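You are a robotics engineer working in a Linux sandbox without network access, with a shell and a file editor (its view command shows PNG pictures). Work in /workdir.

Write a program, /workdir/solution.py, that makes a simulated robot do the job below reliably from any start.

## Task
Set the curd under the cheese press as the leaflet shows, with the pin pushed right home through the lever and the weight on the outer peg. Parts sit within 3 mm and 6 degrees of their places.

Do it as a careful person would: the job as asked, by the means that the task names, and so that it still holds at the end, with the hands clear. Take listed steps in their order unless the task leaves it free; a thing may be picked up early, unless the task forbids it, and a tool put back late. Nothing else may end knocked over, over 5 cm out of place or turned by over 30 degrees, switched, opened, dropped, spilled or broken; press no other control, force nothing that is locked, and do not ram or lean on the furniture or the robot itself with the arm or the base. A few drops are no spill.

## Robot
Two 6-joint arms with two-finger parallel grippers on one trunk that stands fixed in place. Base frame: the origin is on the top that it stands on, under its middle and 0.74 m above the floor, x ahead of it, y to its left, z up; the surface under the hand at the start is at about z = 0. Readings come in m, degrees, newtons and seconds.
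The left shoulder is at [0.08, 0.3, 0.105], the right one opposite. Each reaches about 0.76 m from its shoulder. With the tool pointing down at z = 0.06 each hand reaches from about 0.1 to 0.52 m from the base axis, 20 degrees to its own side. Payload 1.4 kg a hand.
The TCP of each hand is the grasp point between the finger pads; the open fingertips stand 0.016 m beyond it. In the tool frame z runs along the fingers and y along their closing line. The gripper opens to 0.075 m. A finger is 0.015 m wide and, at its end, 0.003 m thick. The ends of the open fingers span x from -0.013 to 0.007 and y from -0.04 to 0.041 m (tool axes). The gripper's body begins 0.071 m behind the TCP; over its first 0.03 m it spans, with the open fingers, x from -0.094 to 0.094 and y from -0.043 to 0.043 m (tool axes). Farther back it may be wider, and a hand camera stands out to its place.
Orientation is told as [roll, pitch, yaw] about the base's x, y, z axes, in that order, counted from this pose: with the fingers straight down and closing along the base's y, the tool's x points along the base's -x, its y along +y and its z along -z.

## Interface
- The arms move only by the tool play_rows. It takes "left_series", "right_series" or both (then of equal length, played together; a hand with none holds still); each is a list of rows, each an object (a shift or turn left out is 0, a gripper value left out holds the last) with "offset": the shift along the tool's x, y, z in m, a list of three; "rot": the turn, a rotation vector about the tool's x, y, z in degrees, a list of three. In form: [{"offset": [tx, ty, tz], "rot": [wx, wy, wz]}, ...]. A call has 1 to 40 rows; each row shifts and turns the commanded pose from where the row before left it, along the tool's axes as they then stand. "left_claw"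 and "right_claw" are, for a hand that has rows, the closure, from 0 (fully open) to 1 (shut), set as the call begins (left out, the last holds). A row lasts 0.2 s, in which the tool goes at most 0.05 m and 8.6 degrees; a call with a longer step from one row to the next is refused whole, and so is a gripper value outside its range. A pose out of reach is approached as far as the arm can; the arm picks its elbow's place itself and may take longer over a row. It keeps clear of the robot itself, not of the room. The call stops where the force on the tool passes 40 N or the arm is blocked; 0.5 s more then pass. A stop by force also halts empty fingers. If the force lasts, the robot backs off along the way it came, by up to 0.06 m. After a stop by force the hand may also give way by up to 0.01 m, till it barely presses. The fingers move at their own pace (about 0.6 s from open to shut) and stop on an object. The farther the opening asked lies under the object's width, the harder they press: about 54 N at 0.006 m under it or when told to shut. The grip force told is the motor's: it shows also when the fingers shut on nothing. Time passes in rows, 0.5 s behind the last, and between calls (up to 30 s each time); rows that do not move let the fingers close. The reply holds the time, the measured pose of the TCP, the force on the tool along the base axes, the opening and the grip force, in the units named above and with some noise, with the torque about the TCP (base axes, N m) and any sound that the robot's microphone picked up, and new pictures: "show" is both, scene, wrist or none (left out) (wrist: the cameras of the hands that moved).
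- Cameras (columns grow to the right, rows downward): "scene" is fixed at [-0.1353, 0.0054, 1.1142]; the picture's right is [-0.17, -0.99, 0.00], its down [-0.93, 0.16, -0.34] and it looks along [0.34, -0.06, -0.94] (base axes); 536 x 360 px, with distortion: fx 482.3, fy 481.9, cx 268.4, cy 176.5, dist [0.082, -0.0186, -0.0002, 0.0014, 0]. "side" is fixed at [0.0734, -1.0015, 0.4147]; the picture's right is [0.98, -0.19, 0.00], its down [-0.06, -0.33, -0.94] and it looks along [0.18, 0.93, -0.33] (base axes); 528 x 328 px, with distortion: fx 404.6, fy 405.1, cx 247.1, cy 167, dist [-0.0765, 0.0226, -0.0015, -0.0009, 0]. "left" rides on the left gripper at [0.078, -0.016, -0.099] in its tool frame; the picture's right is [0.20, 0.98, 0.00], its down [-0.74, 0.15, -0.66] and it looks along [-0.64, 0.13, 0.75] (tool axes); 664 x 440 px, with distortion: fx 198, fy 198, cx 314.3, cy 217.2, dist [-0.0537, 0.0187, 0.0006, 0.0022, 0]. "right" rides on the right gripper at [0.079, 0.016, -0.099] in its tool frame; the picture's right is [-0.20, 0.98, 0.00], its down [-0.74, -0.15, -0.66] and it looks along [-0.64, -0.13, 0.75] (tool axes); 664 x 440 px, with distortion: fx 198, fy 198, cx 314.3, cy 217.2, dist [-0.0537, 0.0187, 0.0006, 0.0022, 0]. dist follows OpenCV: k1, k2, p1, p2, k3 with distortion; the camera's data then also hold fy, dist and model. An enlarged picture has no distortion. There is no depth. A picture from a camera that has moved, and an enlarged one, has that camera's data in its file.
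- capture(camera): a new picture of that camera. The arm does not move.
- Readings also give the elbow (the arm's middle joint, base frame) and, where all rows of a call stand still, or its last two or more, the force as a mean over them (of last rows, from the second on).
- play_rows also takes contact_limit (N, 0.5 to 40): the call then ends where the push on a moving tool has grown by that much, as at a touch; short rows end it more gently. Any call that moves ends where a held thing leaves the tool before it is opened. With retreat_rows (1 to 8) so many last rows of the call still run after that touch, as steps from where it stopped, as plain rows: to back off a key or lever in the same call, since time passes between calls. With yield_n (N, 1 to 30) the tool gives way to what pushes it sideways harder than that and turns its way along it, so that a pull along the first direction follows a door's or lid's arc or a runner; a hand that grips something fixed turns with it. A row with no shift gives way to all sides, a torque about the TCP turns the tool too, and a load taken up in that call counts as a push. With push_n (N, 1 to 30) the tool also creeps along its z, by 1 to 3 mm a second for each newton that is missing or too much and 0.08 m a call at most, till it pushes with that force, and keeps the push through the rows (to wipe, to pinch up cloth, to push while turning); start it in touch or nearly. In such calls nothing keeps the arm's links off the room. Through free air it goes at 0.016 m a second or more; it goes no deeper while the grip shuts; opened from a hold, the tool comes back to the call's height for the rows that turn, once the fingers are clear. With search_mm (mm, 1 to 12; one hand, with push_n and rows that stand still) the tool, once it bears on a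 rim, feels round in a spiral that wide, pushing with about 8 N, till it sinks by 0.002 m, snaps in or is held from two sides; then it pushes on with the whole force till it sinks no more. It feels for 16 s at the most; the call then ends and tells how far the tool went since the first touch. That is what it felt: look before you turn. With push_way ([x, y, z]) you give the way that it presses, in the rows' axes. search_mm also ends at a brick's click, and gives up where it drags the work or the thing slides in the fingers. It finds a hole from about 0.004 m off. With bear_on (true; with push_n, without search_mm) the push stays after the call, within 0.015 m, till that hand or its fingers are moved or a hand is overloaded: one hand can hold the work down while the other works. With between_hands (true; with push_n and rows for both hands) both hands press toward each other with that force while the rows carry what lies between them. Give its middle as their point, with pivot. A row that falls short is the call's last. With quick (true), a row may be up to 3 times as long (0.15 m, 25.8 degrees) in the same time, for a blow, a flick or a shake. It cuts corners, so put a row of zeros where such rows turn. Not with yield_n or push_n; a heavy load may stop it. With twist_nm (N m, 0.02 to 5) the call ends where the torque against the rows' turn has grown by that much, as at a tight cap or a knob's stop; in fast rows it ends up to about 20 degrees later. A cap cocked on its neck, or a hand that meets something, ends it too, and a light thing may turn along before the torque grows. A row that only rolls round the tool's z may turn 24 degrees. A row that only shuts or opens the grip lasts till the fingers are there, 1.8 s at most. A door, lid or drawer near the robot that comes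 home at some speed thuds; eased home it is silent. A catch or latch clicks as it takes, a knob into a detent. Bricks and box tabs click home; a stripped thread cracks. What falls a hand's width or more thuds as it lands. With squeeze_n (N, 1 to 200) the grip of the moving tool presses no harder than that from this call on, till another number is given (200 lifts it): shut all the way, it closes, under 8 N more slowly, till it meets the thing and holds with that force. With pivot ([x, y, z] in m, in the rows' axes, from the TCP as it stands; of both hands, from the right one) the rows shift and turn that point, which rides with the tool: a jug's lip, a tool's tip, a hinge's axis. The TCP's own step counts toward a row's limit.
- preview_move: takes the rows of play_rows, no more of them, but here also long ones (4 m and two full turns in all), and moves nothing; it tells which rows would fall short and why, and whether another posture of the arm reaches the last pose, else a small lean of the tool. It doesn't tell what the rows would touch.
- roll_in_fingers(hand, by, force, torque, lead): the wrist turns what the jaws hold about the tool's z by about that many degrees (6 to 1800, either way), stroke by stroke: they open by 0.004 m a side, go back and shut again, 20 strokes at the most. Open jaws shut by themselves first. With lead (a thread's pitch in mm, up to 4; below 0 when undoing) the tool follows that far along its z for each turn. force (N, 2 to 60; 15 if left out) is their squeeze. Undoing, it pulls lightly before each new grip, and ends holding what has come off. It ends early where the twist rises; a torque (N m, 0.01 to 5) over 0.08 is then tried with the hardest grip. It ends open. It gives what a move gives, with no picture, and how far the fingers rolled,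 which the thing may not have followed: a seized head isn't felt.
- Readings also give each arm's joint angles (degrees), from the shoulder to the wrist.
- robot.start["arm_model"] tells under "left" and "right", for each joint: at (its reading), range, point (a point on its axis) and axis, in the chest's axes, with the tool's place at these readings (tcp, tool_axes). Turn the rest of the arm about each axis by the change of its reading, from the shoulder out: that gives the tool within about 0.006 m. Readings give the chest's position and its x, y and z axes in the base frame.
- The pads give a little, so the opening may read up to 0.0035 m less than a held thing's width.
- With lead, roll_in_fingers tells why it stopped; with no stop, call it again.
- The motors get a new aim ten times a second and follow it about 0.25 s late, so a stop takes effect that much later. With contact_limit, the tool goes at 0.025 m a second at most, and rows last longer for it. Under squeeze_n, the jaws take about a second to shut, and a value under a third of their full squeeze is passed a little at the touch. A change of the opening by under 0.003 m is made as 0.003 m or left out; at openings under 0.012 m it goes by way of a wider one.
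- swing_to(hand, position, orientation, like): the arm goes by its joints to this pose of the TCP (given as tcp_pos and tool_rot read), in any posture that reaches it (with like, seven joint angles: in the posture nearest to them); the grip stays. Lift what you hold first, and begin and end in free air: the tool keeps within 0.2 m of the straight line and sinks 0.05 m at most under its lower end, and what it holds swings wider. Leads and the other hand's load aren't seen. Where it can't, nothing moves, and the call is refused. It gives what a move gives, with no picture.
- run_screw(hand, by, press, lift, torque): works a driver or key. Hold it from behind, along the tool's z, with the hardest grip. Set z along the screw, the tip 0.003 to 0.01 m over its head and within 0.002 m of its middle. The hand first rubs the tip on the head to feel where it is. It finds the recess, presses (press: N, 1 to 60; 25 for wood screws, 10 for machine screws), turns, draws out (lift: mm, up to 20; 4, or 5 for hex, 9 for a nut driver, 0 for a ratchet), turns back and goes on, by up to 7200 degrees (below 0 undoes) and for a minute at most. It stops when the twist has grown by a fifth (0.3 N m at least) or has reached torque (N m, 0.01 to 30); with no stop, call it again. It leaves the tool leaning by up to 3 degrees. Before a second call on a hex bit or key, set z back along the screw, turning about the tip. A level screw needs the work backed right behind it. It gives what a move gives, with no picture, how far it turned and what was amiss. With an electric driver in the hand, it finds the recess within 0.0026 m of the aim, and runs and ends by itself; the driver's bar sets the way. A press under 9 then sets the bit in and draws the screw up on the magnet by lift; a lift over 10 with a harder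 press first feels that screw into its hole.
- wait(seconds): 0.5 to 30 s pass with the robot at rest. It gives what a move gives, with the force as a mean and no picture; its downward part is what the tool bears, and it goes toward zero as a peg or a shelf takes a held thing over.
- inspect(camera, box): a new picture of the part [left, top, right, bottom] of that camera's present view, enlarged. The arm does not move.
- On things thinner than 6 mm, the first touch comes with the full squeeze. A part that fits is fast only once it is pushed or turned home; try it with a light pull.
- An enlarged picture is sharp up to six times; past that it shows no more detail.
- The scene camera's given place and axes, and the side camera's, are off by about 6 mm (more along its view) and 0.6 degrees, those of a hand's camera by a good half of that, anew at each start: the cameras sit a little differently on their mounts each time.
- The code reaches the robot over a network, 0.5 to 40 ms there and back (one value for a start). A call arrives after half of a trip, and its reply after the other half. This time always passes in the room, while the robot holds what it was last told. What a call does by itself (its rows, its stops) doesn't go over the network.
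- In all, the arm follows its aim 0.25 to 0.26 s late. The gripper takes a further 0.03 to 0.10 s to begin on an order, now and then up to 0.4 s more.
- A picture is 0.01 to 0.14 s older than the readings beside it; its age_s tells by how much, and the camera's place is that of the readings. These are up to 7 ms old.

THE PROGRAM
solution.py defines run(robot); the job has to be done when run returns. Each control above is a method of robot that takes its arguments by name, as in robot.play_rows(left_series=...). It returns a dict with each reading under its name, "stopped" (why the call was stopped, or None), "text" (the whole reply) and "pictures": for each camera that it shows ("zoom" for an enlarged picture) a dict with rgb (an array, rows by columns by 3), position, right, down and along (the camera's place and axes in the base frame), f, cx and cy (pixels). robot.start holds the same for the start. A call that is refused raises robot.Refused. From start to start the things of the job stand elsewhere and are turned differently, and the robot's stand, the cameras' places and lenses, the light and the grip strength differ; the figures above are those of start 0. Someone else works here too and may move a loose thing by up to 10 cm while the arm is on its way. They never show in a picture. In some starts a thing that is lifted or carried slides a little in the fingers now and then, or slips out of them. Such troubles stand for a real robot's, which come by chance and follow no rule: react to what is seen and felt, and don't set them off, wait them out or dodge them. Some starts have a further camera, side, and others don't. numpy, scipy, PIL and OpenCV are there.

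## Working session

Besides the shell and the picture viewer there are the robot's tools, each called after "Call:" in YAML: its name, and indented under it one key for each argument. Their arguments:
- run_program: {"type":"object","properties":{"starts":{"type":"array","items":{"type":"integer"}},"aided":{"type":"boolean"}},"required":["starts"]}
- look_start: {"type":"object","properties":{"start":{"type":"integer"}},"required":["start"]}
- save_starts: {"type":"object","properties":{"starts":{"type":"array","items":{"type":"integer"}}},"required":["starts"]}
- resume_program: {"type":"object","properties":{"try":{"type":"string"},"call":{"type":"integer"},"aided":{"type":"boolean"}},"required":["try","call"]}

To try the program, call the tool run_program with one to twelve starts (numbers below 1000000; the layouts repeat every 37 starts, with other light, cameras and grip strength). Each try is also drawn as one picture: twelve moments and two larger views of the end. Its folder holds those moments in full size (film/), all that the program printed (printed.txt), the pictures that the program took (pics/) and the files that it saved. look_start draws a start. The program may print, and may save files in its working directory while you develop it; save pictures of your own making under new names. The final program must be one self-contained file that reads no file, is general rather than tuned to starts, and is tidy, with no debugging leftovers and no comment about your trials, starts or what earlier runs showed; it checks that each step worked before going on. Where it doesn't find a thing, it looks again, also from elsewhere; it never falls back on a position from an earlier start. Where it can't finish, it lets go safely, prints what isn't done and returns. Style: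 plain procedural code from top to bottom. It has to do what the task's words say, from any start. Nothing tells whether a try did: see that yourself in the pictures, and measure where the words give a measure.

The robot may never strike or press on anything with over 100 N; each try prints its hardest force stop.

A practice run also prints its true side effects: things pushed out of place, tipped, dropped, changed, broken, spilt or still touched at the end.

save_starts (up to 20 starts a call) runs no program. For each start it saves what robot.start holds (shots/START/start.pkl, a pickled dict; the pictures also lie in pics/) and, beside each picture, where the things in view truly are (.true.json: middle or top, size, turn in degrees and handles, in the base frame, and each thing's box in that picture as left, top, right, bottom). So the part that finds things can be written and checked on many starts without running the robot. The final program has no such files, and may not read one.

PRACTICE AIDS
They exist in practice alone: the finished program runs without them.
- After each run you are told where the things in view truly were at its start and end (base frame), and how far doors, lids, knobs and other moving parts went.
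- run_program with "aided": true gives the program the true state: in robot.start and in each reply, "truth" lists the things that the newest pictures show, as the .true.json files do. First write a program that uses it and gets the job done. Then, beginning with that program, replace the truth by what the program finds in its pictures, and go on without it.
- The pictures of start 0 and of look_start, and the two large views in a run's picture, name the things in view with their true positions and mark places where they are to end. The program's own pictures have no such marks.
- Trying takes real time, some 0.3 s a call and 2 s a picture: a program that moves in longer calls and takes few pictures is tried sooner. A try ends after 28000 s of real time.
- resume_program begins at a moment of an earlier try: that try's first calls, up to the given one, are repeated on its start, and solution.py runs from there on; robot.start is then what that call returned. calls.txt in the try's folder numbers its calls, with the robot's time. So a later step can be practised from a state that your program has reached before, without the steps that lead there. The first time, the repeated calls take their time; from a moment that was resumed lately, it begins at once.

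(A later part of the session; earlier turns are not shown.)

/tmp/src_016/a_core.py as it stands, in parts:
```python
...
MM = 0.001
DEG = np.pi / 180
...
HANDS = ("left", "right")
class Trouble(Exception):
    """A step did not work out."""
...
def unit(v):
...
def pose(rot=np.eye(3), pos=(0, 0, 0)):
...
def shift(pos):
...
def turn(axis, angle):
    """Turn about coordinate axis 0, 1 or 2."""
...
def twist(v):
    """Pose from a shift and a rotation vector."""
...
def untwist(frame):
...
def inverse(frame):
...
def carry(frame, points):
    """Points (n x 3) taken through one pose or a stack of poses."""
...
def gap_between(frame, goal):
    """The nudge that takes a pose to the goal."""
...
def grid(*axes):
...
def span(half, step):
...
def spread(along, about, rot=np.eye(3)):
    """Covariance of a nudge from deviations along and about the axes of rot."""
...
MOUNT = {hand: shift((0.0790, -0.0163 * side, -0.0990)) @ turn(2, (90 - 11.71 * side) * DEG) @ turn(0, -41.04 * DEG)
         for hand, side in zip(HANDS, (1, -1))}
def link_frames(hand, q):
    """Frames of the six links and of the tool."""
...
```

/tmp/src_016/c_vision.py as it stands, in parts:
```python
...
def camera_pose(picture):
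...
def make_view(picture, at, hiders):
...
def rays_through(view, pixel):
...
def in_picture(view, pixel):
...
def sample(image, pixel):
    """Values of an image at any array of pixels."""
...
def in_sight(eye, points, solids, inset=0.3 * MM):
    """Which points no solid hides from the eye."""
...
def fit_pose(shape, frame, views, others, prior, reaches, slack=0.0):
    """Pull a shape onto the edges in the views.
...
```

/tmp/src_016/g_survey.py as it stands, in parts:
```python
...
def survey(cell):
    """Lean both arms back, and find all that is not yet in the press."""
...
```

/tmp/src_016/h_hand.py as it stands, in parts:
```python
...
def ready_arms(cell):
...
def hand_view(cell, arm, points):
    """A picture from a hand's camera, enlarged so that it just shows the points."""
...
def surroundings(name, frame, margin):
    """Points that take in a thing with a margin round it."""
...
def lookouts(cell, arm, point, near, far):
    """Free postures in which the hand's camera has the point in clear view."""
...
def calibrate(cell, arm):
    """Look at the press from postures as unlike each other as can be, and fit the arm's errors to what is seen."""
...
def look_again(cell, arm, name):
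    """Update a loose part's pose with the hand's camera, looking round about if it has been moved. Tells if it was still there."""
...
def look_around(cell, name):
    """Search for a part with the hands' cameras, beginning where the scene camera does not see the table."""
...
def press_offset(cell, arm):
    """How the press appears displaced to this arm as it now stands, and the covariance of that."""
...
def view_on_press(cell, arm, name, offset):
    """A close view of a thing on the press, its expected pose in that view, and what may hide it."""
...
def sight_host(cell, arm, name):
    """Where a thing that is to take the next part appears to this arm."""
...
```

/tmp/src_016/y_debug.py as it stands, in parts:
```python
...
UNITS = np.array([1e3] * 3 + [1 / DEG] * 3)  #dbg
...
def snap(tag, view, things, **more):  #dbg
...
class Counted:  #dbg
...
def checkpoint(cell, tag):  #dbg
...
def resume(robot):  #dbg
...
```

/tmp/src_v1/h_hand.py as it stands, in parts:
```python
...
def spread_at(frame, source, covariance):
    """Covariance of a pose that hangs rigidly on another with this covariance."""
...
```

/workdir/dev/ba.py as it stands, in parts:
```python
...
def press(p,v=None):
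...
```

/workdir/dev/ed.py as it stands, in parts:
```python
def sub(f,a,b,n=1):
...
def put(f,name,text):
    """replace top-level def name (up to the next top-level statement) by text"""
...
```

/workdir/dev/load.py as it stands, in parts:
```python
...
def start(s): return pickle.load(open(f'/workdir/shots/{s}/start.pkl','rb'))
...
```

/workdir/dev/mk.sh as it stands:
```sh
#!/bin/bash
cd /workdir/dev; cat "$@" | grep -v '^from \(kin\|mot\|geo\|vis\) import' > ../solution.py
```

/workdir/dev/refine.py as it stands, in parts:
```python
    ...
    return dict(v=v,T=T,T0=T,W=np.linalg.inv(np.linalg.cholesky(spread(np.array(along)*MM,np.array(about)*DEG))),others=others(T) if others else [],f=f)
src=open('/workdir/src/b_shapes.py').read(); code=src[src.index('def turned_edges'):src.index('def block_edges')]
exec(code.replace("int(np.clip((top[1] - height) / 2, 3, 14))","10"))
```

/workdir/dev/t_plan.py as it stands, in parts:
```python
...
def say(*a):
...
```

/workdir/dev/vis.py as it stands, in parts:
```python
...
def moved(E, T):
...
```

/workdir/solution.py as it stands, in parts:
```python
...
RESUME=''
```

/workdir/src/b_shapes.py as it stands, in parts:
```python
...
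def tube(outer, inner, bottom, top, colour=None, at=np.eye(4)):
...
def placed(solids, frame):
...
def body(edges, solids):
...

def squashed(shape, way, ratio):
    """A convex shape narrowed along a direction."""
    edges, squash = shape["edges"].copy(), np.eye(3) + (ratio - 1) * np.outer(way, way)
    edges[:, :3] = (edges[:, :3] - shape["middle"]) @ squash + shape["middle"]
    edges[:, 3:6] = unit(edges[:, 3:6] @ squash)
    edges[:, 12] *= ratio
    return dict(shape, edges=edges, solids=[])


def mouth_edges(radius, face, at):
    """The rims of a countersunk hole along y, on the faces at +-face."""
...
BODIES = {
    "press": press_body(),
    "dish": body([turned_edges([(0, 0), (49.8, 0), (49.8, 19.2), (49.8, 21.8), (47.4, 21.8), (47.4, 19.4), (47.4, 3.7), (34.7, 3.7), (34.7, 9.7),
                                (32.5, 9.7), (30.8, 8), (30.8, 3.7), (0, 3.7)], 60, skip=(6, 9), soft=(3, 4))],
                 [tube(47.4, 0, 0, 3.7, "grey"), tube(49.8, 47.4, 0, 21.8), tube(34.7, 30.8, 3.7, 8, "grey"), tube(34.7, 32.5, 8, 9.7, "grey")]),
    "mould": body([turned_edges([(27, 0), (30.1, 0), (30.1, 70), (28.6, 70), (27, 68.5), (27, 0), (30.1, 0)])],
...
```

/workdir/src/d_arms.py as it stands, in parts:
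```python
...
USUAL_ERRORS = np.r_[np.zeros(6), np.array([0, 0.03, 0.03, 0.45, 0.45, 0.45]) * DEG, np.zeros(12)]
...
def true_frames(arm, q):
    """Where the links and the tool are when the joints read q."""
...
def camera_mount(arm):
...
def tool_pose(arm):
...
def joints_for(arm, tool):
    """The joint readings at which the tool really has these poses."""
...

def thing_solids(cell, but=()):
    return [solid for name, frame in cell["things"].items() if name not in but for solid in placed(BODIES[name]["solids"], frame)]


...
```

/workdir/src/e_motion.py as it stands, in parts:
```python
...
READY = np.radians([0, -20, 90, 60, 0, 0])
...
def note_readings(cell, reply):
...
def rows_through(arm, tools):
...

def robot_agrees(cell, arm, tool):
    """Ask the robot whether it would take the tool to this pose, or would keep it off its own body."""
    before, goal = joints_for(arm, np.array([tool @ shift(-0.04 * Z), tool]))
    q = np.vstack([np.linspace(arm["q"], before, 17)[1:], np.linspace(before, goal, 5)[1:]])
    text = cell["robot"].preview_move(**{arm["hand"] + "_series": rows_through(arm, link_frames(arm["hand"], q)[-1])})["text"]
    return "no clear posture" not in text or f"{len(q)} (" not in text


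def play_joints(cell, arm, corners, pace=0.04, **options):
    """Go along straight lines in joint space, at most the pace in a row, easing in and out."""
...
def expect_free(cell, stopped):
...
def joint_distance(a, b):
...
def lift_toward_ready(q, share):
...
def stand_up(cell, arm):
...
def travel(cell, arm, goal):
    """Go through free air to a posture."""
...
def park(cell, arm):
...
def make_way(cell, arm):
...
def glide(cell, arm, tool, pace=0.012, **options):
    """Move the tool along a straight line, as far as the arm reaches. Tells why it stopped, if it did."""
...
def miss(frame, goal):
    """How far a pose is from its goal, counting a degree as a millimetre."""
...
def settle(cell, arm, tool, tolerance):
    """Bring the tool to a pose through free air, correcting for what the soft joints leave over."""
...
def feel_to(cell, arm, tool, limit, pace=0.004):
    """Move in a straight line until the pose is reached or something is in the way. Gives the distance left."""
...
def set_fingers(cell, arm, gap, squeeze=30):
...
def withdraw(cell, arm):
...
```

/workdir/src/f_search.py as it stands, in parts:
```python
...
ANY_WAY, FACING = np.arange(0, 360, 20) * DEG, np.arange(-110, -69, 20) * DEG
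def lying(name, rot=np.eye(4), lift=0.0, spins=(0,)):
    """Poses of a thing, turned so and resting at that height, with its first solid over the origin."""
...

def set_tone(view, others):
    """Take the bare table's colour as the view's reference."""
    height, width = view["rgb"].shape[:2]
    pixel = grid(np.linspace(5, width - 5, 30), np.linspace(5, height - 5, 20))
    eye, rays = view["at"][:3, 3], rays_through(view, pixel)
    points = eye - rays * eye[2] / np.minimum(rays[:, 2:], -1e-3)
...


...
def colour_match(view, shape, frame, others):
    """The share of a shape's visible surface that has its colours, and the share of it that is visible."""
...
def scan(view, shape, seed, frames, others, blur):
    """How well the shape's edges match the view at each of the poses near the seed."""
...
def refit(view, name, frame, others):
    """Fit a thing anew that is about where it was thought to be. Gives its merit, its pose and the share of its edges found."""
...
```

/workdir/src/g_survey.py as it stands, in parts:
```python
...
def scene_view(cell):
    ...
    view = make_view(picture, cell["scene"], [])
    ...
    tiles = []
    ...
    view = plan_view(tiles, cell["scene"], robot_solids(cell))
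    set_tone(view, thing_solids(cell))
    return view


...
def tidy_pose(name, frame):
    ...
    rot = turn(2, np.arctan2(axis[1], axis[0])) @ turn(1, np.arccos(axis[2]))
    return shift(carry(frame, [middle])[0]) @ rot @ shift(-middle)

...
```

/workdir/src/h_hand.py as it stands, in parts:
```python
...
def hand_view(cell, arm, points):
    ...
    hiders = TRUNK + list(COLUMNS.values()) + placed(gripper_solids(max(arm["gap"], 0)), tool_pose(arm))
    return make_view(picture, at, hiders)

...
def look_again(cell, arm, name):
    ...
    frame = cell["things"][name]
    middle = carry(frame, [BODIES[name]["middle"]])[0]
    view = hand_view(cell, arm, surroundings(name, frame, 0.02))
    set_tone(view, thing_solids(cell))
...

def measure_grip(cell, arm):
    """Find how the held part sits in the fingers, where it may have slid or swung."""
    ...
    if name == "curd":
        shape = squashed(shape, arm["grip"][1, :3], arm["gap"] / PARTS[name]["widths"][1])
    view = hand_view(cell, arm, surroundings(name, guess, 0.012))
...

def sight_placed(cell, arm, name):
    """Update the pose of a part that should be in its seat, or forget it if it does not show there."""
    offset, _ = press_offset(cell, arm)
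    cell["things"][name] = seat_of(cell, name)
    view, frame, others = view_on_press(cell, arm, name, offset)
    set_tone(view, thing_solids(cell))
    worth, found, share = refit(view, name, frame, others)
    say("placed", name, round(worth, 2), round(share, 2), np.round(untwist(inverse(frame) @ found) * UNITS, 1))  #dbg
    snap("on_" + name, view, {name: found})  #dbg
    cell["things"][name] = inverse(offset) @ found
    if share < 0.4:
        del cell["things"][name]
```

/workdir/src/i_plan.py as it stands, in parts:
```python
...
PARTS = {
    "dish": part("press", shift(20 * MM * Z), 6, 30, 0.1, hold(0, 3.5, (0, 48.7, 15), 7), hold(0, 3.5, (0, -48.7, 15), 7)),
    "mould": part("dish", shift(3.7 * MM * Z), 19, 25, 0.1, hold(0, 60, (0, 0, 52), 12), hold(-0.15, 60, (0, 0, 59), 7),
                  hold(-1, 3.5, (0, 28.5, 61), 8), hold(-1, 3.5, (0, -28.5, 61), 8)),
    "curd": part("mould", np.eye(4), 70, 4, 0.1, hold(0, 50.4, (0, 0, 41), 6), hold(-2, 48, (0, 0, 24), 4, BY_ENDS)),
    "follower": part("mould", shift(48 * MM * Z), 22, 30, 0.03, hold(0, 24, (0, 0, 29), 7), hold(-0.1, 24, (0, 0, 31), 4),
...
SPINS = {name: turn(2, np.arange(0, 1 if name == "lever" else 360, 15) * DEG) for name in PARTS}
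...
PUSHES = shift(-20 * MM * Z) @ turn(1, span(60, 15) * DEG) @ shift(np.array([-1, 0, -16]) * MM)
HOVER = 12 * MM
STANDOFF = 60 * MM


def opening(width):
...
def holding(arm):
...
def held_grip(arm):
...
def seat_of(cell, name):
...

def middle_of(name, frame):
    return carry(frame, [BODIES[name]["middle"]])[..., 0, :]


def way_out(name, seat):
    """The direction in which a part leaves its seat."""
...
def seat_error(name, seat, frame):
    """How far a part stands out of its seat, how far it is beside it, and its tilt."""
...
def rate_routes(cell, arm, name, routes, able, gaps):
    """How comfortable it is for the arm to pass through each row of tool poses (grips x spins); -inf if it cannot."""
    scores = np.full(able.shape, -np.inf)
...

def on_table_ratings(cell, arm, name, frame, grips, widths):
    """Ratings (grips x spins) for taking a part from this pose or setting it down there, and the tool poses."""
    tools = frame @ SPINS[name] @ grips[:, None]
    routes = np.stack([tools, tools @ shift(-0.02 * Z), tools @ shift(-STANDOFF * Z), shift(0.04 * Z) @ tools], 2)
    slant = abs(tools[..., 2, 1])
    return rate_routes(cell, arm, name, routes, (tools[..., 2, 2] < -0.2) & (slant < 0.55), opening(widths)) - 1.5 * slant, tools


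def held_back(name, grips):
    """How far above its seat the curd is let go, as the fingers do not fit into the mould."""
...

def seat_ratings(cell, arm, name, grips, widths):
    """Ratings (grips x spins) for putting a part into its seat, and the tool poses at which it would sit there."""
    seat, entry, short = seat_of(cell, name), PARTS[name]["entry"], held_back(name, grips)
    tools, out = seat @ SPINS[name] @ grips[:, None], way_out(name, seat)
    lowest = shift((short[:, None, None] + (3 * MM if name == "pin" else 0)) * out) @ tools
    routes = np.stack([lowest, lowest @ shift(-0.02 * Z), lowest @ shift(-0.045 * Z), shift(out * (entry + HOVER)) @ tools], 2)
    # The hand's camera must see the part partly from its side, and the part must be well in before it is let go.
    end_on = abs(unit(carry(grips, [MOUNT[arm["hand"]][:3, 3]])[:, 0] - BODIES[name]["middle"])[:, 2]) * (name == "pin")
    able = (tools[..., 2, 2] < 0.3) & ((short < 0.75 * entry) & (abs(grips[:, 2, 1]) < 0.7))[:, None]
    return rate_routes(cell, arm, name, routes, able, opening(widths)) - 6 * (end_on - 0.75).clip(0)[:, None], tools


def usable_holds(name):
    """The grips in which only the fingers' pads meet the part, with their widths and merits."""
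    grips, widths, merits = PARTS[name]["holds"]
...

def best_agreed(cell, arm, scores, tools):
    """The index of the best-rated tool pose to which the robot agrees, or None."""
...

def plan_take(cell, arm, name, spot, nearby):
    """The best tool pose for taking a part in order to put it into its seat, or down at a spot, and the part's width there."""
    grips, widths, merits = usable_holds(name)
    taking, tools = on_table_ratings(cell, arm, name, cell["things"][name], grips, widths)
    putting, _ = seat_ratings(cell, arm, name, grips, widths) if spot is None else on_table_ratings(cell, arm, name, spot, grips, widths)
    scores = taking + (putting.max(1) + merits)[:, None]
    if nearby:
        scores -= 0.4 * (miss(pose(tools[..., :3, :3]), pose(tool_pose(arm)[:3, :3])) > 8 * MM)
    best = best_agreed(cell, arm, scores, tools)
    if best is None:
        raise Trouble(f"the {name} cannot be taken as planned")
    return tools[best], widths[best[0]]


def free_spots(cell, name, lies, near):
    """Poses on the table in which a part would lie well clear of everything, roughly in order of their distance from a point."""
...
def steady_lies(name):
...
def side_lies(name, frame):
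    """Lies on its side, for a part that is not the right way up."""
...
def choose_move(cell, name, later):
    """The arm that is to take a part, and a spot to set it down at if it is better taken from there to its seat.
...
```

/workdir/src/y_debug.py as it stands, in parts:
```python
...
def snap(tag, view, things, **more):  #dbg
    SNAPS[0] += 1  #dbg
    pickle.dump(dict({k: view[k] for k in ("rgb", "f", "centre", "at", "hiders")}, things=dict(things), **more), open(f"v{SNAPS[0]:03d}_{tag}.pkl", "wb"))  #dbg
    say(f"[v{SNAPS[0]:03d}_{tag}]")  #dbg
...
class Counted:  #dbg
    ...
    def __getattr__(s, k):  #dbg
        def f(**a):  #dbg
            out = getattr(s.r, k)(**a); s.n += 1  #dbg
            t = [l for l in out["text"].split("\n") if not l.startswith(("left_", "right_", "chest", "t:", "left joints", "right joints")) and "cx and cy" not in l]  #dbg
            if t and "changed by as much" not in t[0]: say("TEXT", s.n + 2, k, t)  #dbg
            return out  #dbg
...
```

```bash
cd /workdir/dev; python - <<'E'
from ed import *
put('e_motion.py','robot_agrees','''
def robot_agrees(cell, arm, tool):
    """Ask the robot whether it would take the tool to this pose, or would keep it off its own body."""
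    q = np.linspace(arm["q"], joints_for(arm, tool), 21)[1:]
    text = cell["robot"].preview_move(**{arm["hand"] + "_series": rows_through(arm, link_frames(arm["hand"], q)[-1])})["text"]
    return "no clear posture" not in text or f"{len(q)} (" not in text
''')
# ---- planning returns routes
put('i_plan.py','on_table_ratings','''
def on_table_ratings(cell, arm, name, frame, grips, widths):
    """Ratings for taking a part from this pose or setting it down there, and the routes from there outward."""
    tools = frame @ SPINS[name] @ grips[:, None]
    routes = np.stack([tools, shift(0.04 * Z) @ tools, tools @ shift(-0.02 * Z), tools @ shift(-0.06 * Z)], 2)
    slant = abs(tools[..., 2, 1])
    return rate_routes(cell, arm, name, routes, (tools[..., 2, 2] < -0.2) & (slant < 0.55), opening(widths)) - 1.5 * slant, routes
''')
put('i_plan.py','seat_ratings','''
def seat_ratings(cell, arm, name, grips, widths):
    """Ratings for putting a part into its seat, and the routes from there outward."""
    seat, entry, short = seat_of(cell, name), PARTS[name]["entry"], held_back(name, grips)
    tools, out = seat @ SPINS[name] @ grips[:, None], way_out(name, seat)
    lowest = shift((short[:, None, None] + (3 * MM if name == "pin" else 0)) * out) @ tools
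    hover = shift(out * (entry + HOVER)) @ tools
    routes = np.stack([lowest, lowest @ shift(-0.02 * Z), lowest @ shift(-0.045 * Z), shift(0.022 * Z) @ hover, hover], 2)
    able = (tools[..., 2, 2] < 0.3) & ((short < 0.75 * entry) & (abs(grips[:, 2, 1]) < 0.7))[:, None]
    ratings = rate_routes(cell, arm, name, routes, able, opening(widths))
    if name == "pin":  # seen end on, the camera cannot tell how it points
        ratings -= 6 * (abs(unit(carry(grips, [MOUNT[arm["hand"]][:3, 3]]))[..., 2]) - 0.75).clip(0)
    return ratings, routes
''')
put('i_plan.py','best_agreed','''
def best_agreed(cell, arm, ratings, routes):
    """The index of the best-rated route to which the robot agrees, or None. It becomes the arm's aim."""
    ratings = ratings.copy()
    stand_up(cell, arm)
    for _ in range(40):
        best = np.unravel_index(ratings.argmax(), ratings.shape)
        if ratings[best] == -np.inf:
            break
        arm["aim"] = routes[best][0]
        if robot_agrees(cell, arm, routes[best][0]) and robot_agrees(cell, arm, routes[best][-1]):
            say("plan", arm["hand"], round(ratings[best], 2), best[0], np.degrees(joints_for(arm, arm["aim"])).round(), "vetoes", _)  #dbg
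            return best
        arm["shunned"].append((arm["aim"], 16 * MM, np.inf))
        ratings[miss(routes[:, :, 0], arm["aim"]) < 16 * MM] = -np.inf
    return None
''')
put('i_plan.py','plan_take','''
def plan_take(cell, arm, name, spot, nearby):
    """The best route for taking a part in order to put it into its seat, or down at a spot, and the part's width there."""
    grips, widths, merits = usable_holds(name)
    taking, routes = on_table_ratings(cell, arm, name, cell["things"][name], grips, widths)
    putting, _ = seat_ratings(cell, arm, name, grips, widths) if spot is None else on_table_ratings(cell, arm, name, spot, grips, widths)
    ratings = taking + (putting.max(1) + merits)[:, None]
    if nearby:
        ratings -= 0.4 * (miss(routes[:, :, -1], tool_pose(arm)) > 20 * MM)
    best = best_agreed(cell, arm, ratings, routes)
    if best is None:
        raise Trouble(f"the {name} cannot be taken as planned")
    return routes[best], widths[best[0]]
''')
sub('i_plan.py','STANDOFF = 60 * MM\n','')
sub('i_plan.py','each row of tool poses (grips x spins); -inf if it cannot."""','each route of tool poses (grips x spins); -inf if it cannot."""')

# ---- tone
put('f_search.py','set_tone','''
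def table_colour(view, others):
    height, width = view["rgb"].shape[:2]
    pixel = grid(np.linspace(5, width - 5, 30), np.linspace(5, height - 5, 20))
    eye, rays = view["at"][:3, 3], rays_through(view, pixel)
    points = eye - rays * eye[2] / np.minimum(rays[:, 2:], -1e-3)
    bare = in_picture(view, pixel) & (abs(points[:, :2] - (0.3, 0)) < (0.4, 0.65)).all(1) & in_sight(eye, points, others + view["hiders"])
    return np.median(sample(view["log"], pixel[bare] if bare.sum() > 10 else pixel), axis=0)


def toned(view, reference):
    """The view with its colours told relative to the bare table's."""
    tone = cv2.GaussianBlur(view["log"], (0, 0), 1.2) - reference
    return dict(view, tone=np.dstack([tone.mean(2), -np.diff(tone, axis=2)]))
''')
sub('g_survey.py','''    set_tone(view, thing_solids(cell))
    return view''','''    return toned(view, table_colour(view, thing_solids(cell)))''')
sub('h_hand.py','''    return make_view(picture, at, hiders)''','''    view = make_view(picture, at, hiders)
    if not arm["calibrated"]:
        arm["tones"].append(table_colour(view, thing_solids(cell)))
    return toned(view, np.median(arm["tones"], axis=0))''')
sub('h_hand.py','    set_tone(view, others)\n','')
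sub('h_hand.py','    set_tone(view, thing_solids(cell))\n','',0)
sub('h_hand.py','carry(frame, [BODIES[name]["middle"]])[0]\n    view','middle_of(name, frame)\n    view')
sub('i_plan.py','''def middle_of(name, frame):
    return carry(frame, [BODIES[name]["middle"]])[..., 0, :]


''','')
sub('d_arms.py','def thing_solids(','''def middle_of(name, frame):
    return carry(frame, [BODIES[name]["middle"]])[..., 0, :]


def thing_solids(''')
sub('g_survey.py','shift(carry(frame, [middle])[0]) @ rot','shift(middle_of(name, frame)) @ rot')
put('h_hand.py','measure_grip','''
def fit_held(view, shape, start, pads, others, doubt):
    """Fit a held part, which can slide and swing about the pads. Gives how well it fits, and its pose."""
    frame, _, share = fit_pose(shape, start, [view], others, (start, spread_at(start, pads, doubt)), np.array([3, 2, 1.5, 1, 0.7, 0.5]) * MM)
    colours, shown = colour_match(view, shape, frame, others)
    return share * min(1, 0.5 + colours) * min(1, 0.4 + 1.5 * shown), frame


def measure_grip(cell, arm):
    """Find how the held part sits in the fingers, where it may have slid or swung. Tells if it was made out."""
    name, tool = arm["held"], tool_pose(arm)
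    if not holding(arm):
        raise Trouble(f"the {name} is no longer held as it should be")
    shape, guess, others = BODIES[name], tool @ arm["grip"], thing_solids(cell)
    if name == "curd":
        shape = squashed(shape, arm["grip"][1, :3], arm["gap"] / arm["width"])
    pads = tool @ shift((0, 0, 0.009))
    doubt = spread(np.array([3, 1.5, 3]) * MM, np.array([3 if arm["width"] < 5 * MM else 1, 4, 1]) * DEG, tool[:3, :3])
    view = hand_view(cell, arm, surroundings(name, guess, 0.01))
    worth, frame = fit_held(view, shape, guess, pads, others, doubt)
    snap("grip_" + name, view, dict(cell["things"], **{name: frame}), tool=tool, gap=arm["gap"], guess=guess, width=arm["width"], name=name)  #dbg
    first = worth  #dbg
    for slide, swings, lead in ((0.01, [0], 0.05), (0.03, span(80, 20), 0.15)):
        if worth > 0.75:
            break
        if slide > 0.01:
            view = hand_view(cell, arm, surroundings(name, guess, slide))
            worth = fit_held(view, shape, frame, pads, others, doubt / 25)[0]
        slips = grid(span(slide, 0.002), [0], span(slide, 0.002), [0], span(11 * DEG, 1.5 * MM / shape["size"]), [0])
        rivals = []
        for swing in swings:
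            seed = pads @ turn(1, swing * DEG) @ inverse(pads) @ guess
            frames = pads @ twist(slips) @ inverse(pads) @ seed
            scores = scan(view, shape, seed, frames, others, 1.2 * MM) - np.linalg.norm(slips * (3, 0, 3, 0, 0.2, 0), axis=1)
            rivals.append(fit_held(view, shape, frames[scores.argmax()], pads, others, doubt))
        rival = max(rivals, key=lambda fit: fit[0])
        if rival[0] > worth + lead:
            worth, frame = rival
        snap("gripw_" + name, view, dict(cell["things"], **{name: rival[1]}), tool=tool, gap=arm["gap"], guess=guess, width=arm["width"], name=name) if slide > 0.01 else 0  #dbg
    say("grip", name, round(first, 2), round(worth, 2), np.round(untwist(inverse(pads) @ frame @ inverse(guess) @ pads) * UNITS, 1), arm["gap"])  #dbg
    if worth > 0.35:
        arm["grip"] = inverse(tool) @ frame
    return worth > 0.35
''')
put('h_hand.py','sight_placed','''
def sight_placed(cell, arm, name):
    """Update the pose of a part that should be in its seat, or forget it if it does not show there."""
    offset, _ = press_offset(cell, arm)
    cell["things"][name] = seat_of(cell, name)
    view, frame, others = view_on_press(cell, arm, name, offset)
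    worth, found, share = refit(view, name, frame, others)
    colours, _ = colour_match(view, BODIES[name], found, others)
    say("placed", name, np.round([worth, share, colours], 2), np.round(untwist(inverse(frame) @ found) * UNITS, 1))  #dbg
    snap("on_" + name, view, dict(cell["things"], **{name: found}), name=name, guess=frame)  #dbg
    cell["things"][name] = inverse(offset) @ found
    if share < 0.4 or (colours < 0.25 and name != "curd"):
        del cell["things"][name]
''')
put('b_shapes.py','squashed','''
def squashed(shape, way, ratio):
    """A convex shape narrowed along a direction; only its edges follow."""
    edges, squash = shape["edges"].copy(), np.eye(3) + (ratio - 1) * np.outer(way, way)
    edges[:, :3] = (edges[:, :3] - shape["middle"]) @ squash + shape["middle"]
    edges[:, 3:6] = unit(edges[:, 3:6] @ squash)
    edges[:, 12] *= 1 + (ratio - 1) * (1 - way[2] ** 2)
    core = tube(24 * ratio, 0, 3, 45, shape["solids"][0]["colour"])
    return dict(shape, edges=edges, solids=[core])
''')
sub('b_shapes.py','''def squashed(shape, way, ratio):
    """A convex shape narrowed along a direction; only its edges follow."""
    edges, squash''','''def squeezed_curd(way, ratio):
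    """The curd's shape, narrowed along a direction."""
    shape = BODIES["curd"]
    edges, squash''')
sub('b_shapes.py','''    core = tube(24 * ratio, 0, 3, 45, shape["solids"][0]["colour"])
    return dict(shape, edges=edges, solids=[core])''','''    return dict(shape, edges=edges, solids=[tube(24 * ratio, 0, 4, 44, "cream")])''')
sub('h_hand.py','squashed(shape, arm','squeezed_curd(arm')
sub('y_debug.py','''("rgb", "f", "centre", "at", "hiders")}, things''','''("rgb", "f", "centre", "at", "hiders")}, ref=view["log"].mean((0, 1)), tone=view["tone"].mean((0, 1)), things''')
E
cat > /workdir/src/j_steps.py <<'E'
# ---------------------------------------------------------------- the steps

def approach(cell, arm, name, spot):
    """Bring the open hand over a part and look at it, until it lies as expected. Gives the tool pose for taking it."""
    set_fingers(cell, arm, min(arm["gap"], opening(PARTS[name]["holds"][1][0])))
    for looks in range(6):
        there = looks > 0 and look_again(cell, arm, name)
        route, arm["width"] = plan_take(cell, arm, name, spot, looks > 0)
        if not there or miss(route[-1], tool_pose(arm)) > 20 * MM:
            travel(cell, arm, joints_for(arm, route[-1]))
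            there = False
        set_fingers(cell, arm, opening(arm["width"]))
        if there:
            return route[0]
    raise Trouble(f"the {name} is never where it is expected")


def take(cell, arm, name, spot):
    make_way(cell, arm)
    checkpoint(cell, name)  #dbg
    tool = approach(cell, arm, name, spot)
    settle(cell, arm, tool @ shift(-0.035 * Z), 0.8 * MM)
    if feel_to(cell, arm, tool, 14, 0.005) < 4 * MM:
        set_fingers(cell, arm, 0, PARTS[name]["squeeze"])
    say("closed", name, arm["gap"], np.round(gap_between(tool_pose(arm), tool) * UNITS, 1))  #dbg
    if not holding(arm):
        set_fingers(cell, arm, opening(arm["width"]))
        withdraw(cell, arm)
        raise Trouble(f"the fingers did not close on the {name} as they should")
    grip = inverse(tool_pose(arm)) @ cell["things"].pop(name)
    grip[1, 3] = (inverse(tool) @ tool_pose(arm) @ grip)[1, 3]
    arm.update(held=name, grip=grip, load=PARTS[name]["mass"])
    expect_free(cell, glide(cell, arm, shift(0.04 * Z) @ tool, 0.008))
    check_grip(cell, arm)


def check_grip(cell, arm):
    if not measure_grip(cell, arm):
        raise Trouble(f"the {arm['held']} is not in the fingers as it should be")


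def least_turn(arm, frame):
    """The tool pose that gives the held part this pose, but for its spin, with the least turn of the tool."""
    spins = turn(2, np.arange(0, 0.1 if arm["held"] == "lever" else 360, 0.25) * DEG)
    tools = frame @ spins @ inverse(arm["grip"])
    return tools[(tools[:, :3, :3] * tool_pose(arm)[:3, :3]).sum((1, 2)).argmax()]


def has_shifted(arm, grip):
    return miss(inverse(arm["grip"]), inverse(grip)) > 12 * MM


def let_go(cell, arm):
    cell["things"][arm["held"]] = tool_pose(arm) @ arm["grip"]
    set_fingers(cell, arm, opening(arm["width"]))
    arm.update(held=None, load=0)
    withdraw(cell, arm)


def carry_to_spot(cell, arm, wanted):
    """Bring the held part over the wanted spot if that can be, else over the best other one. Gives that spot."""
    name, frame = arm["held"], tool_pose(arm) @ arm["grip"]
    options = [] if wanted is None else [(3, wanted)]
    for bonus, lies in ((0, steady_lies(name)), (-2, side_lies(name, frame)), (-5, lying(name, pose(frame[:3, :3]), spins=ANY_WAY))):
        options += [(bonus, spot) for spot in free_spots(cell, name, lies, frame[:3, 3])[:25]] if lies else []
    rated = [on_table_ratings(cell, arm, name, spot, *held_grip(arm)) for _, spot in options]
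    ratings, routes = [np.concatenate(column) for column in zip(*rated)]
    bonuses = np.array([[bonus - 2 * np.linalg.norm(spot[:3, 3] - frame[:3, 3])] for bonus, spot in options])
    best = best_agreed(cell, arm, ratings + bonuses, routes)
    if best is None:
        raise Trouble(f"there is no place to put the {name} down")
    travel(cell, arm, joints_for(arm, routes[best][1]))
    return options[best[0]][1]


def set_down(cell, arm, spot):
    for _ in range(3):
        grip, spot = arm["grip"], carry_to_spot(cell, arm, spot)
        measure_grip(cell, arm)
        if not has_shifted(arm, grip):
            break
    tool = least_turn(arm, spot)
    settle(cell, arm, shift(0.015 * Z) @ tool, 1.5 * MM)
    feel_to(cell, arm, shift(-0.5 * MM * Z) @ tool, 8)
    let_go(cell, arm)
    cell["relays"] += 1


def carry_to_seat(cell, arm, name):
    """Bring the held part before its seat, making sure on the way that it has not shifted in the fingers."""
    for _ in range(4):
        ratings, routes = seat_ratings(cell, arm, name, *held_grip(arm))
        grip, best = arm["grip"], best_agreed(cell, arm, ratings, routes)
        if best is None:
            break
        travel(cell, arm, joints_for(arm, routes[best][-2]))
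        check_grip(cell, arm)
        if not has_shifted(arm, grip):
            seat = seat_of(cell, name)
            return expect_free(cell, glide(cell, arm, least_turn(arm, shift(way_out(name, seat) * (PARTS[name]["entry"] + HOVER)) @ seat)))
    raise Trouble(f"the {name} cannot be put in as it is held")


def slide_in(cell, arm, name, seat, aside):
    """Line the held part up with its seat and slide it in. Tells if it got there; if not, it is drawn back."""
    entry, out, tool = PARTS[name]["entry"], way_out(name, seat), least_turn(arm, seat)
    sight = seat[:3, 3] + entry * out - (tool_pose(arm) @ camera_mount(arm))[:3, 3]
    tool = shift(aside * unit(sight - out * (sight @ out))) @ tool
    short = held_back(name, inverse(arm["grip"])[None])[0]
    settle(cell, arm, shift(out * (entry + 4 * MM)) @ tool, 0.5 * MM)
    inside = False
    try:
        feel_to(cell, arm, shift(out * short) @ tool, 20 if name == "pin" else 12)
        measure_grip(cell, arm)
        height, beside, tilt = seat_error(name, seat, tool_pose(arm) @ arm["grip"])
        say("inside", name, np.round([(height - short) * 1000, beside * 1000, tilt / DEG], 1))  #dbg
        inside = height - short < max(3 * MM, 0.2 * entry) and beside < 6 * MM and tilt < 8 * DEG
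    finally:
        if not inside:
            glide(cell, arm, shift(out * (entry + HOVER)) @ tool, 0.008)
    return inside


def put_in(cell, arm, name):
    """Carry the held part to its seat, line it up by sight, slide it in and let go."""
    carry_to_seat(cell, arm, name)
    grip = arm["grip"]
    for aside in (0, 0, 0, 2.5, -2.5, 5, -5):
        seat = sight_host(cell, arm, PARTS[name]["host"]) @ PARTS[name]["seat"]
        check_grip(cell, arm)
        if has_shifted(arm, grip):
            carry_to_seat(cell, arm, name)
            grip = arm["grip"]
        elif slide_in(cell, arm, name, seat, aside * MM):
            return let_go(cell, arm)
    cell["upset"] = True
    raise Trouble(f"the {name} does not go in")


def push_pin(cell, arm, force):
    """Push the pin's head up to the post with the shut fingertips."""
    seat = seat_of(cell, "pin")
    out, tools = way_out("pin", seat), seat @ SPINS["pin"] @ PUSHES[:, None]
    back = seat_error("pin", seat, cell["things"]["pin"])[0] + 0.02
    routes = np.stack([shift(out * step) @ tools for step in (-0.005, back / 2, back)], 2)
    ratings = rate_routes(cell, arm, "pin", routes, tools[..., 2, 2] < 0.3, np.zeros(len(tools))) - 3 * miss(tools, tool_pose(arm))
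    set_fingers(cell, arm, 0)
    best = best_agreed(cell, arm, ratings, routes)
    if best is None:
        raise Trouble("the pin's head is out of reach")
    travel(cell, arm, joints_for(arm, routes[best][-1]))
    tool = press_offset(cell, arm)[0] @ tools[best]
    settle(cell, arm, shift(out * (back - 0.008)) @ tool, MM)
    stopped = glide(cell, arm, shift(-0.018 * out) @ tool, 0.002, contact_limit=force)
    say("push", np.round(gap_between(tool_pose(arm), tool) * UNITS, 1), arm["force"], stopped and stopped[:90])  #dbg
    glide(cell, arm, shift(out * 0.03) @ tool, 0.008)
    cell["things"]["pin"] = seat


def is_seated(cell, arm, name):
    """Look whether a part sits in its place."""
    sight_placed(cell, arm, name)
    if name not in cell["things"]:
        return False
    height, beside, tilt = seat_error(name, seat_of(cell, name), cell["things"][name])
    say("seated", name, np.round([height * 1000, beside * 1000, tilt / DEG], 1))  #dbg
    highest = height + tilt * (0 if name in ("curd", "pin") else min(BODIES[name]["size"], 0.05))
    return height > -8 * MM and highest < {"pin": 1.5, "curd": 5}.get(name, 3.5) * MM and beside < 4 * MM and tilt < 8 * DEG


def review(cell, arm):
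    """Look at the topmost fitted part, from a second side if need be; while it is amiss, take it off the list."""
    while cell["fitted"]:
        name = cell["fitted"][-1]
        seat = seat_of(cell, name)
        options = lookouts(cell, arm, middle_of(name, seat), 0.14, 0.26)[:60]
        eyes = (true_frames(arm, options)[-1] @ camera_mount(arm))[:, :3, 3]
        shown = np.array([in_sight(eye, carry(seat, BODIES[name]["skin"]), thing_solids(cell, [name])).mean() for eye in eyes])
        worth = shown * (1 - 0.7 * (unit(eyes - seat[:3, 3]) @ seat[:3, 2]) ** 2) / (1 + 0.5 * joint_distance(options, arm["q"]))
        for _ in range(min(2, len(options))):
            best = worth.argmax()
            travel(cell, arm, options[best])
            if is_seated(cell, arm, name):
                return
            worth *= np.where(np.linalg.norm(eyes - eyes[best], axis=1) < 0.08, 0.3, 1)
        cell["fitted"].pop()
        cell["lost at"] = seat[:3, 3] * (1, 1, 0)


def pin_in_hole(cell):
    height, beside, tilt = seat_error("pin", seat_of(cell, "pin"), cell["things"]["pin"])
    return height < 0.04 and beside < 6 * MM and tilt < 12 * DEG


def clear_for_lever(cell):
    """Move the pin or the weight aside if the fitted lever would be in the way of taking it. Tells if one was moved."""
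    later = dict(cell, things=dict(cell["things"], lever=seat_of(cell, "lever")),
                 walls=cell["walls"] + placed(BODIES["lever"]["solids"], cell["things"]["lever"]))
    for name in ("pin", "weight"):
        if name in cell["things"] and cell["relays"] < 3:
            arm, spot = choose_move(cell, name, later)
            if spot is not None:
                take(cell, arm, name, spot)
                set_down(cell, arm, spot)
                return True
    return False


def next_step(cell):
    """Bring the next part to its seat, or a part to where it can be better taken from."""
    name = list(PARTS)[len(cell["fitted"])]
    say("=====", name)  #dbg
    if name not in cell["things"]:
        survey(cell)
    if name not in cell["things"]:
        look_around(cell, name)
    if name == "lever" and clear_for_lever(cell):
        return
    if name == "pin" and pin_in_hole(cell):
        arm = min(ready_arms(cell), key=parked)
        push_pin(cell, arm, 35)
    else:
        arm, spot = choose_move(cell, name, cell)
        if arm is None:
            cell["lost at"] = cell["things"].pop(name)[:3, 3] * (1, 1, 0)
            look_around(cell, name)
            raise Trouble(f"the {name} cannot be taken as it lies")
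        take(cell, arm, name, spot)
        if spot is not None:
            return set_down(cell, arm, spot)
        put_in(cell, arm, name)
        if name == "pin":
            push_pin(cell, arm, 20)
    cell["fitted"].append(name)
    cell["upset"] = True
    review(cell, arm)
    cell["upset"] = False
    if name not in cell["fitted"]:
        raise Trouble(f"the {name} does not sit right")
    cell["relays"] = 0


def recover(cell):
    """After a trouble: empty the hands, and check the press if something may have been disturbed."""
    for arm in cell["arms"].values():
        name = arm["held"]
        if name:
            set_fingers(cell, arm, 0, PARTS[name]["squeeze"])
        if name and holding(arm):
            set_down(cell, arm, None)
        elif name:
            arm.update(held=None, load=0)
            cell.update({"upset": True, "lost at": tool_pose(arm)[:3, 3] * (1, 1, 0)})
            cell["empty"].pop(name, None)
            is_next = name == list(PARTS)[len(cell["fitted"])]
            if is_next and np.linalg.norm((tool_pose(arm) @ arm["grip"] - seat_of(cell, name))[:3, 3]) < PARTS[name]["entry"] + 0.05:
                cell["fitted"].append(name)
    if cell["upset"] and ready_arms(cell):
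        arm = min(ready_arms(cell), key=parked)
        make_way(cell, arm)
        review(cell, arm)
    cell["upset"] = False


def set_up(robot):
    arms = {hand: dict(hand=hand, errors=USUAL_ERRORS, calibrated=False, sightings=[], tones=[], held=None, load=0, aim=None, shunned=[])
            for hand in HANDS}
    cell = {"robot": robot, "arms": arms, "scene": camera_pose(robot.start["pictures"]["scene"]), "dice": np.random.default_rng(0),
            "things": {}, "walls": [], "fitted": [], "empty": {}, "lost at": 0.3 * X, "relays": 0, "upset": False}
    note_readings(cell, robot.start)
    for arm in arms.values():
        play_joints(cell, arm, [lift_toward_ready(arm["q"], 1), READY])
    return cell


def get_bearings(cell):
    """Find the things and calibrate the arms, as far as that is not yet done."""
    if "press" not in cell["things"]:
        survey(cell)
    for arm in reversed(cell["arms"].values()):
        if not arm["sightings"]:
            make_way(cell, arm)
            calibrate(cell, arm)


def note_trouble(cell, trouble):
    """Tell of a trouble, and make the poses that led to it less attractive."""
    say("TROUBLE", trouble)  #dbg
    print("Trouble:", trouble)
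    for arm in cell["arms"].values():
        if arm["aim"] is not None:
            arm["shunned"].append((arm["aim"], 25 * MM, 0.7))
        arm["aim"] = None


def finish(cell):
    """Let go of whatever is still held, as low as it goes, and take the hands clear."""
    for arm in cell["arms"].values():
        try:
            if arm["held"]:
                feel_to(cell, arm, shift(-tool_pose(arm)[2, 3] * Z) @ tool_pose(arm), 8)
                let_go(cell, arm)
            park(cell, arm)
        except (Trouble, cell["robot"].Refused) as trouble:
            note_trouble(cell, trouble)


def run(robot):
    cell = set_up(robot) if not RESUME else resume(robot)
    cell["robot"] = Counted(robot) if not RESUME else cell["robot"]  #dbg
    for _ in range(40):
        try:
            recover(cell)
            get_bearings(cell)
            if len(cell["fitted"]) == len(PARTS):
                break
            next_step(cell)
        except (Trouble, robot.Refused) as trouble:
            note_trouble(cell, trouble)
    finish(cell)
    say("END", cell["fitted"])  #dbg
    missing = [name for name in PARTS if name not in cell["fitted"]]
    print("Not done: " + ", ".join(missing) if missing else "The curd is under the press.")


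E
cd /workdir; python - <<'E'
import sys; sys.path.insert(0,'/workdir/dev')
from ed import *
sub('y_debug.py','''            out = getattr(s.r, k)(**a); s.n += 1  #dbg
''','''            out = getattr(s.r, k)(**a); s.n += 1  #dbg
            if k == "preview_move": return out  #dbg
''')
E
grep -c preview runs/018_start1/calls.txt; dev/go.sh; cd dev; python t_plan.py 0
```

```text
1800
0
    dish [ 5.6 -inf] 7.1 left None 0s
    mould [5.1  5.78] 7.28 right None 1s
    curd [5.07 4.84] 6.57 left None 0s
    follower [-inf 5.82] 7.32 right None 1s
    rod [5.6  5.22] 7.1 left None 1s
    lever [-inf -inf] 4.81 right [ 418.  -53.   11.   -0.   -0. -100.] 1s
    lever [4.08 4.81] 7.31 right None 0s
    pin [-inf 3.86] 5.36 right None 1s
    weight [-inf 5.72] 7.22 right None 0s
```

Call:
run_program:
  starts: [1,6,8,10]

```text
start 1: the program ran to its end; ended at 596 s after 423 calls; force stops 0; side effects: none; picture: runs/019_start1/film.png
truly, at the start (base frame, m): whey dish middle [0.131, 0.133, 0.011], turned 6.0 degrees; cheese mould middle [0.154, -0.115, 0.035], turned -61.0 degrees; cheese curd middle [0.209, 0.368, 0.029], turned -110.0 degrees; wooden follower middle [0.158, -0.308, 0.018], turned 152.0 degrees; push rod middle [0.172, -0.003, 0.022], turned 17.0 degrees; press lever middle [0.461, -0.301, 0.035], turned -83.0 degrees; pivot pin middle [0.327, -0.314, 0.01], turned -24.0 degrees; iron weight middle [0.359, -0.448, 0.023], turned 143.0 degrees; lever rest middle [0.461, -0.304, 0.007], turned -83.0 degrees; pin rest middle [0.35, -0.225, 0.014], turned -90.0 degrees; rod rest middle [0.255, -0.315, 0.01], turned -90.0 degrees; curd slate middle [0.262, 0.363, 0.004], turned -90.0 degrees; ripening cheese middle [0.65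, -0.365, 0.034], turned -90.0 degrees; ripening cheese middle [0.65, -0.44, 0.034], turned -90.0 degrees; ripening slats middle [0.65, -0.44, 0.007], turned -90.0 degrees; leaflet middle [0.612, 0.062, 0.133], turned -87.0 degrees
truly, at the end (base frame, m): whey dish middle [0.301, 0.015, 0.031], turned 3.0 degrees; cheese mould middle [0.301, 0.015, 0.059], turned 102.0 degrees; cheese curd middle [0.302, 0.013, 0.048], turned 96.0 degrees; wooden follower middle [0.302, 0.014, 0.09], turned 167.0 degrees; push rod middle [0.303, 0.013, 0.116], turned 2.0 degrees; press lever middle [0.3, -0.003, 0.158], turned -90.0 degrees; pivot pin middle [0.292, 0.105, 0.15], turned -90.0 degrees; iron weight middle [0.299, -0.105, 0.182], turned -143.0 degrees
Trouble: the lever is not where it was
Trouble: the lever is not where it was
Trouble: the pin does not sit right
The curd is under the press.

start 6: the program ran to its end; ended at 1092 s after 618 calls; force stops 0; side effects: none; picture: runs/019_start6/film.png
truly, at the start (base frame, m): whey dish middle [0.449, 0.037, 0.011], turned -89.0 degrees; cheese mould middle [0.13, 0.085, 0.035], turned 124.0 degrees; cheese curd middle [0.357, 0.29, 0.031], turned -113.0 degrees; wooden follower middle [0.128, -0.117, 0.018], turned 20.0 degrees; push rod middle [0.498, -0.229, 0.022], turned 50.0 degrees; press lever middle [0.426, -0.384, 0.035], turned -87.0 degrees; pivot pin middle [0.271, -0.228, 0.01], turned 117.0 degrees; iron weight middle [0.258, -0.461, 0.023], turned -45.0 degrees; curd slate middle [0.377, 0.308, 0.004], turned -119.0 degrees; pin rest middle [0.35, -0.275, 0.014], turned -90.0 degrees; lever rest middle [0.442, -0.398, 0.007], turned -83.0 degrees; rod rest middle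 [0.255, -0.365, 0.01], turned -90.0 degrees; ripening cheese middle [0.65, -0.415, 0.034], turned -90.0 degrees; ripening cheese middle [0.65, -0.49, 0.034], turned -90.0 degrees; ripening slats middle [0.65, -0.49, 0.007], turned -90.0 degrees; leaflet middle [0.643, 0.052, 0.133], turned -88.0 degrees
truly, at the end (base frame, m): whey dish middle [0.299, -0.035, 0.031], turned -59.0 degrees; cheese mould middle [0.3, -0.035, 0.059], turned 108.0 degrees; cheese curd middle [0.3, -0.036, 0.048], turned -159.0 degrees; wooden follower middle [0.298, -0.036, 0.09], turned -27.0 degrees; push rod middle [0.298, -0.036, 0.116], turned 95.0 degrees; press lever middle [0.115, -0.021, 0.014], turned -148.0 degrees; pivot pin middle [0.213, -0.127, 0.01], turned -178.0 degrees; iron weight middle [0.258, -0.461, 0.023], turned -45.0 degrees
Trouble: the lever cannot be put in as it is held
Trouble: the lever is not in the fingers as it should be
Trouble: the lever is not in the fingers as it should be
Trouble: the lever is not where it was
Trouble: the lever cannot be taken as planned
Trouble: the lever cannot be put in as it is held
Trouble: the lever is not where it was
Trouble: the lever cannot be taken as it lies
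Trouble: the lever cannot be taken as it lies
Trouble: the lever cannot be taken as it lies
Trouble: the lever cannot be taken as it lies
Trouble: the lever cannot be taken as it lies
Trouble: the lever cannot be taken as it lies
Trouble: the lever cannot be taken as it lies
Trouble: the lever cannot be taken as it lies
Trouble: the lever cannot be taken as it lies
Trouble: the lever cannot be taken as it lies
Trouble: the lever cannot be taken as it lies
Trouble: the lever cannot be taken as it lies
Trouble: the lever cannot be taken as it lies
Trouble: the lever cannot be taken as it lies
Trouble: the lever cannot be taken as it lies
Trouble: the lever cannot be taken as it lies
Trouble: the lever cannot be taken as it lies
Trouble: the lever cannot be taken as it lies
Trouble: the lever cannot be taken as it lies
Trouble: the lever cannot be taken as it lies
Trouble: the lever cannot be taken as it lies
Trouble: the lever cannot be taken as it lies
Trouble: the lever cannot be taken as it lies
Trouble: the lever cannot be taken as it lies
Trouble: the lever cannot be taken as it lies
Trouble: the lever cannot be taken as it lies
Trouble: the lever cannot be taken as it lies
Not done: lever, pin, weight

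start 8: the program ran to its end; ended at 762 s after 578 calls; force stops 0; side effects: none; picture: runs/019_start8/film.png
truly, at the start (base frame, m): whey dish middle [0.425, 0.091, 0.011], turned 168.0 degrees; cheese mould middle [0.361, 0.232, 0.035], turned 133.0 degrees; cheese curd middle [0.252, 0.223, 0.024], turned 126.0 degrees; wooden follower middle [0.314, -0.404, 0.018], turned -28.0 degrees; push rod middle [0.416, -0.127, 0.022], turned -67.0 degrees; press lever middle [0.445, -0.297, 0.035], turned -90.0 degrees; pivot pin middle [0.289, -0.217, 0.01], turned 177.0 degrees; iron weight middle [0.328, -0.315, 0.023], turned -113.0 degrees; lever rest middle [0.445, -0.3, 0.007], turned -90.0 degrees; curd slate middle [0.275, 0.345, 0.004], turned -90.0 degrees; rod rest middle [0.255, -0.315, 0.01], turned -90.0 degrees; pin rest middle [0.247, -0.223, 0.014], turned -99.0 degrees; ripening cheese middle [0.65, -0.365, 0.034], turned -90.0 degrees; ripening cheese middle [0.65, -0.44, 0.034], turned -90.0 degrees; ripening slats middle [0.65, -0.44, 0.007], turned -90.0 degrees; leaflet middle [0.63, 0.08, 0.133], turned -87.0 degrees
truly, at the end (base frame, m): whey dish middle [0.299, 0.015, 0.031], turned -177.0 degrees; cheese mould middle [0.299, 0.015, 0.059], turned -122.0 degrees; cheese curd middle [0.299, 0.016, 0.048], turned -174.0 degrees; wooden follower middle [0.299, 0.015, 0.09], turned 67.0 degrees; push rod middle [0.299, 0.015, 0.116], turned -54.0 degrees; press lever middle [0.3, -0.003, 0.158], turned -90.0 degrees; pivot pin middle [0.293, 0.105, 0.15], turned -89.0 degrees; iron weight middle [0.3, -0.107, 0.183], turned -83.0 degrees
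Trouble: the fingers did not close on the dish as they should
Trouble: the dish cannot be put in as it is held
Trouble: the lever cannot be put in as it is held
Trouble: the lever is not where it was
Trouble: the pin does not sit right
Trouble: the pin does not sit right
Trouble: the pin does not sit right
The curd is under the press.

start 10: the program ran to its end; ended at 534 s after 418 calls; force stops 0; side effects: none; picture: runs/019_start10/film.png
truly, at the start (base frame, m): whey dish middle [0.386, 0.235, 0.011], turned -48.0 degrees; cheese mould middle [0.201, 0.292, 0.035], turned 176.0 degrees; cheese curd middle [0.139, 0.162, 0.024], turned 64.0 degrees; wooden follower middle [0.274, -0.394, 0.018], turned 128.0 degrees; push rod middle [0.464, -0.233, 0.022], turned -162.0 degrees; press lever middle [0.389, -0.268, 0.035], turned -92.0 degrees; pivot pin middle [0.359, -0.056, 0.01], turned -31.0 degrees; iron weight middle [0.292, -0.246, 0.023], turned 28.0 degrees; lever rest middle [0.389, -0.271, 0.007], turned -92.0 degrees; pin rest middle [0.3, -0.175, 0.014], turned -90.0 degrees; ripening cheese middle [0.6, -0.315, 0.034], turned -90.0 degrees; rod rest middle [0.205, -0.265, 0.01], turned -90.0 degrees; curd slate middle [0.225, 0.395, 0.004], turned -90.0 degrees; ripening cheese middle [0.6, -0.39, 0.034], turned -90.0 degrees; ripening slats middle [0.6, -0.39, 0.007], turned -90.0 degrees; leaflet middle [0.575, 0.093, 0.133], turned -90.0 degrees
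truly, at the end (base frame, m): whey dish middle [0.25, 0.065, 0.031], turned -64.0 degrees; cheese mould middle [0.25, 0.065, 0.059], turned -81.0 degrees; cheese curd middle [0.251, 0.066, 0.048], turned 48.0 degrees; wooden follower middle [0.249, 0.065, 0.09], turned -143.0 degrees; push rod middle [0.249, 0.064, 0.116], turned -102.0 degrees; press lever middle [0.25, 0.047, 0.158], turned -90.0 degrees; pivot pin middle [0.242, 0.155, 0.15], turned -90.0 degrees; iron weight middle [0.25, -0.055, 0.182], turned 43.0 degrees
Trouble: the lever does not sit right
Trouble: stopped in row 5 (right hand): the held thing left the tool; the commanded pose is now the measured one
The curd is under the press.
```

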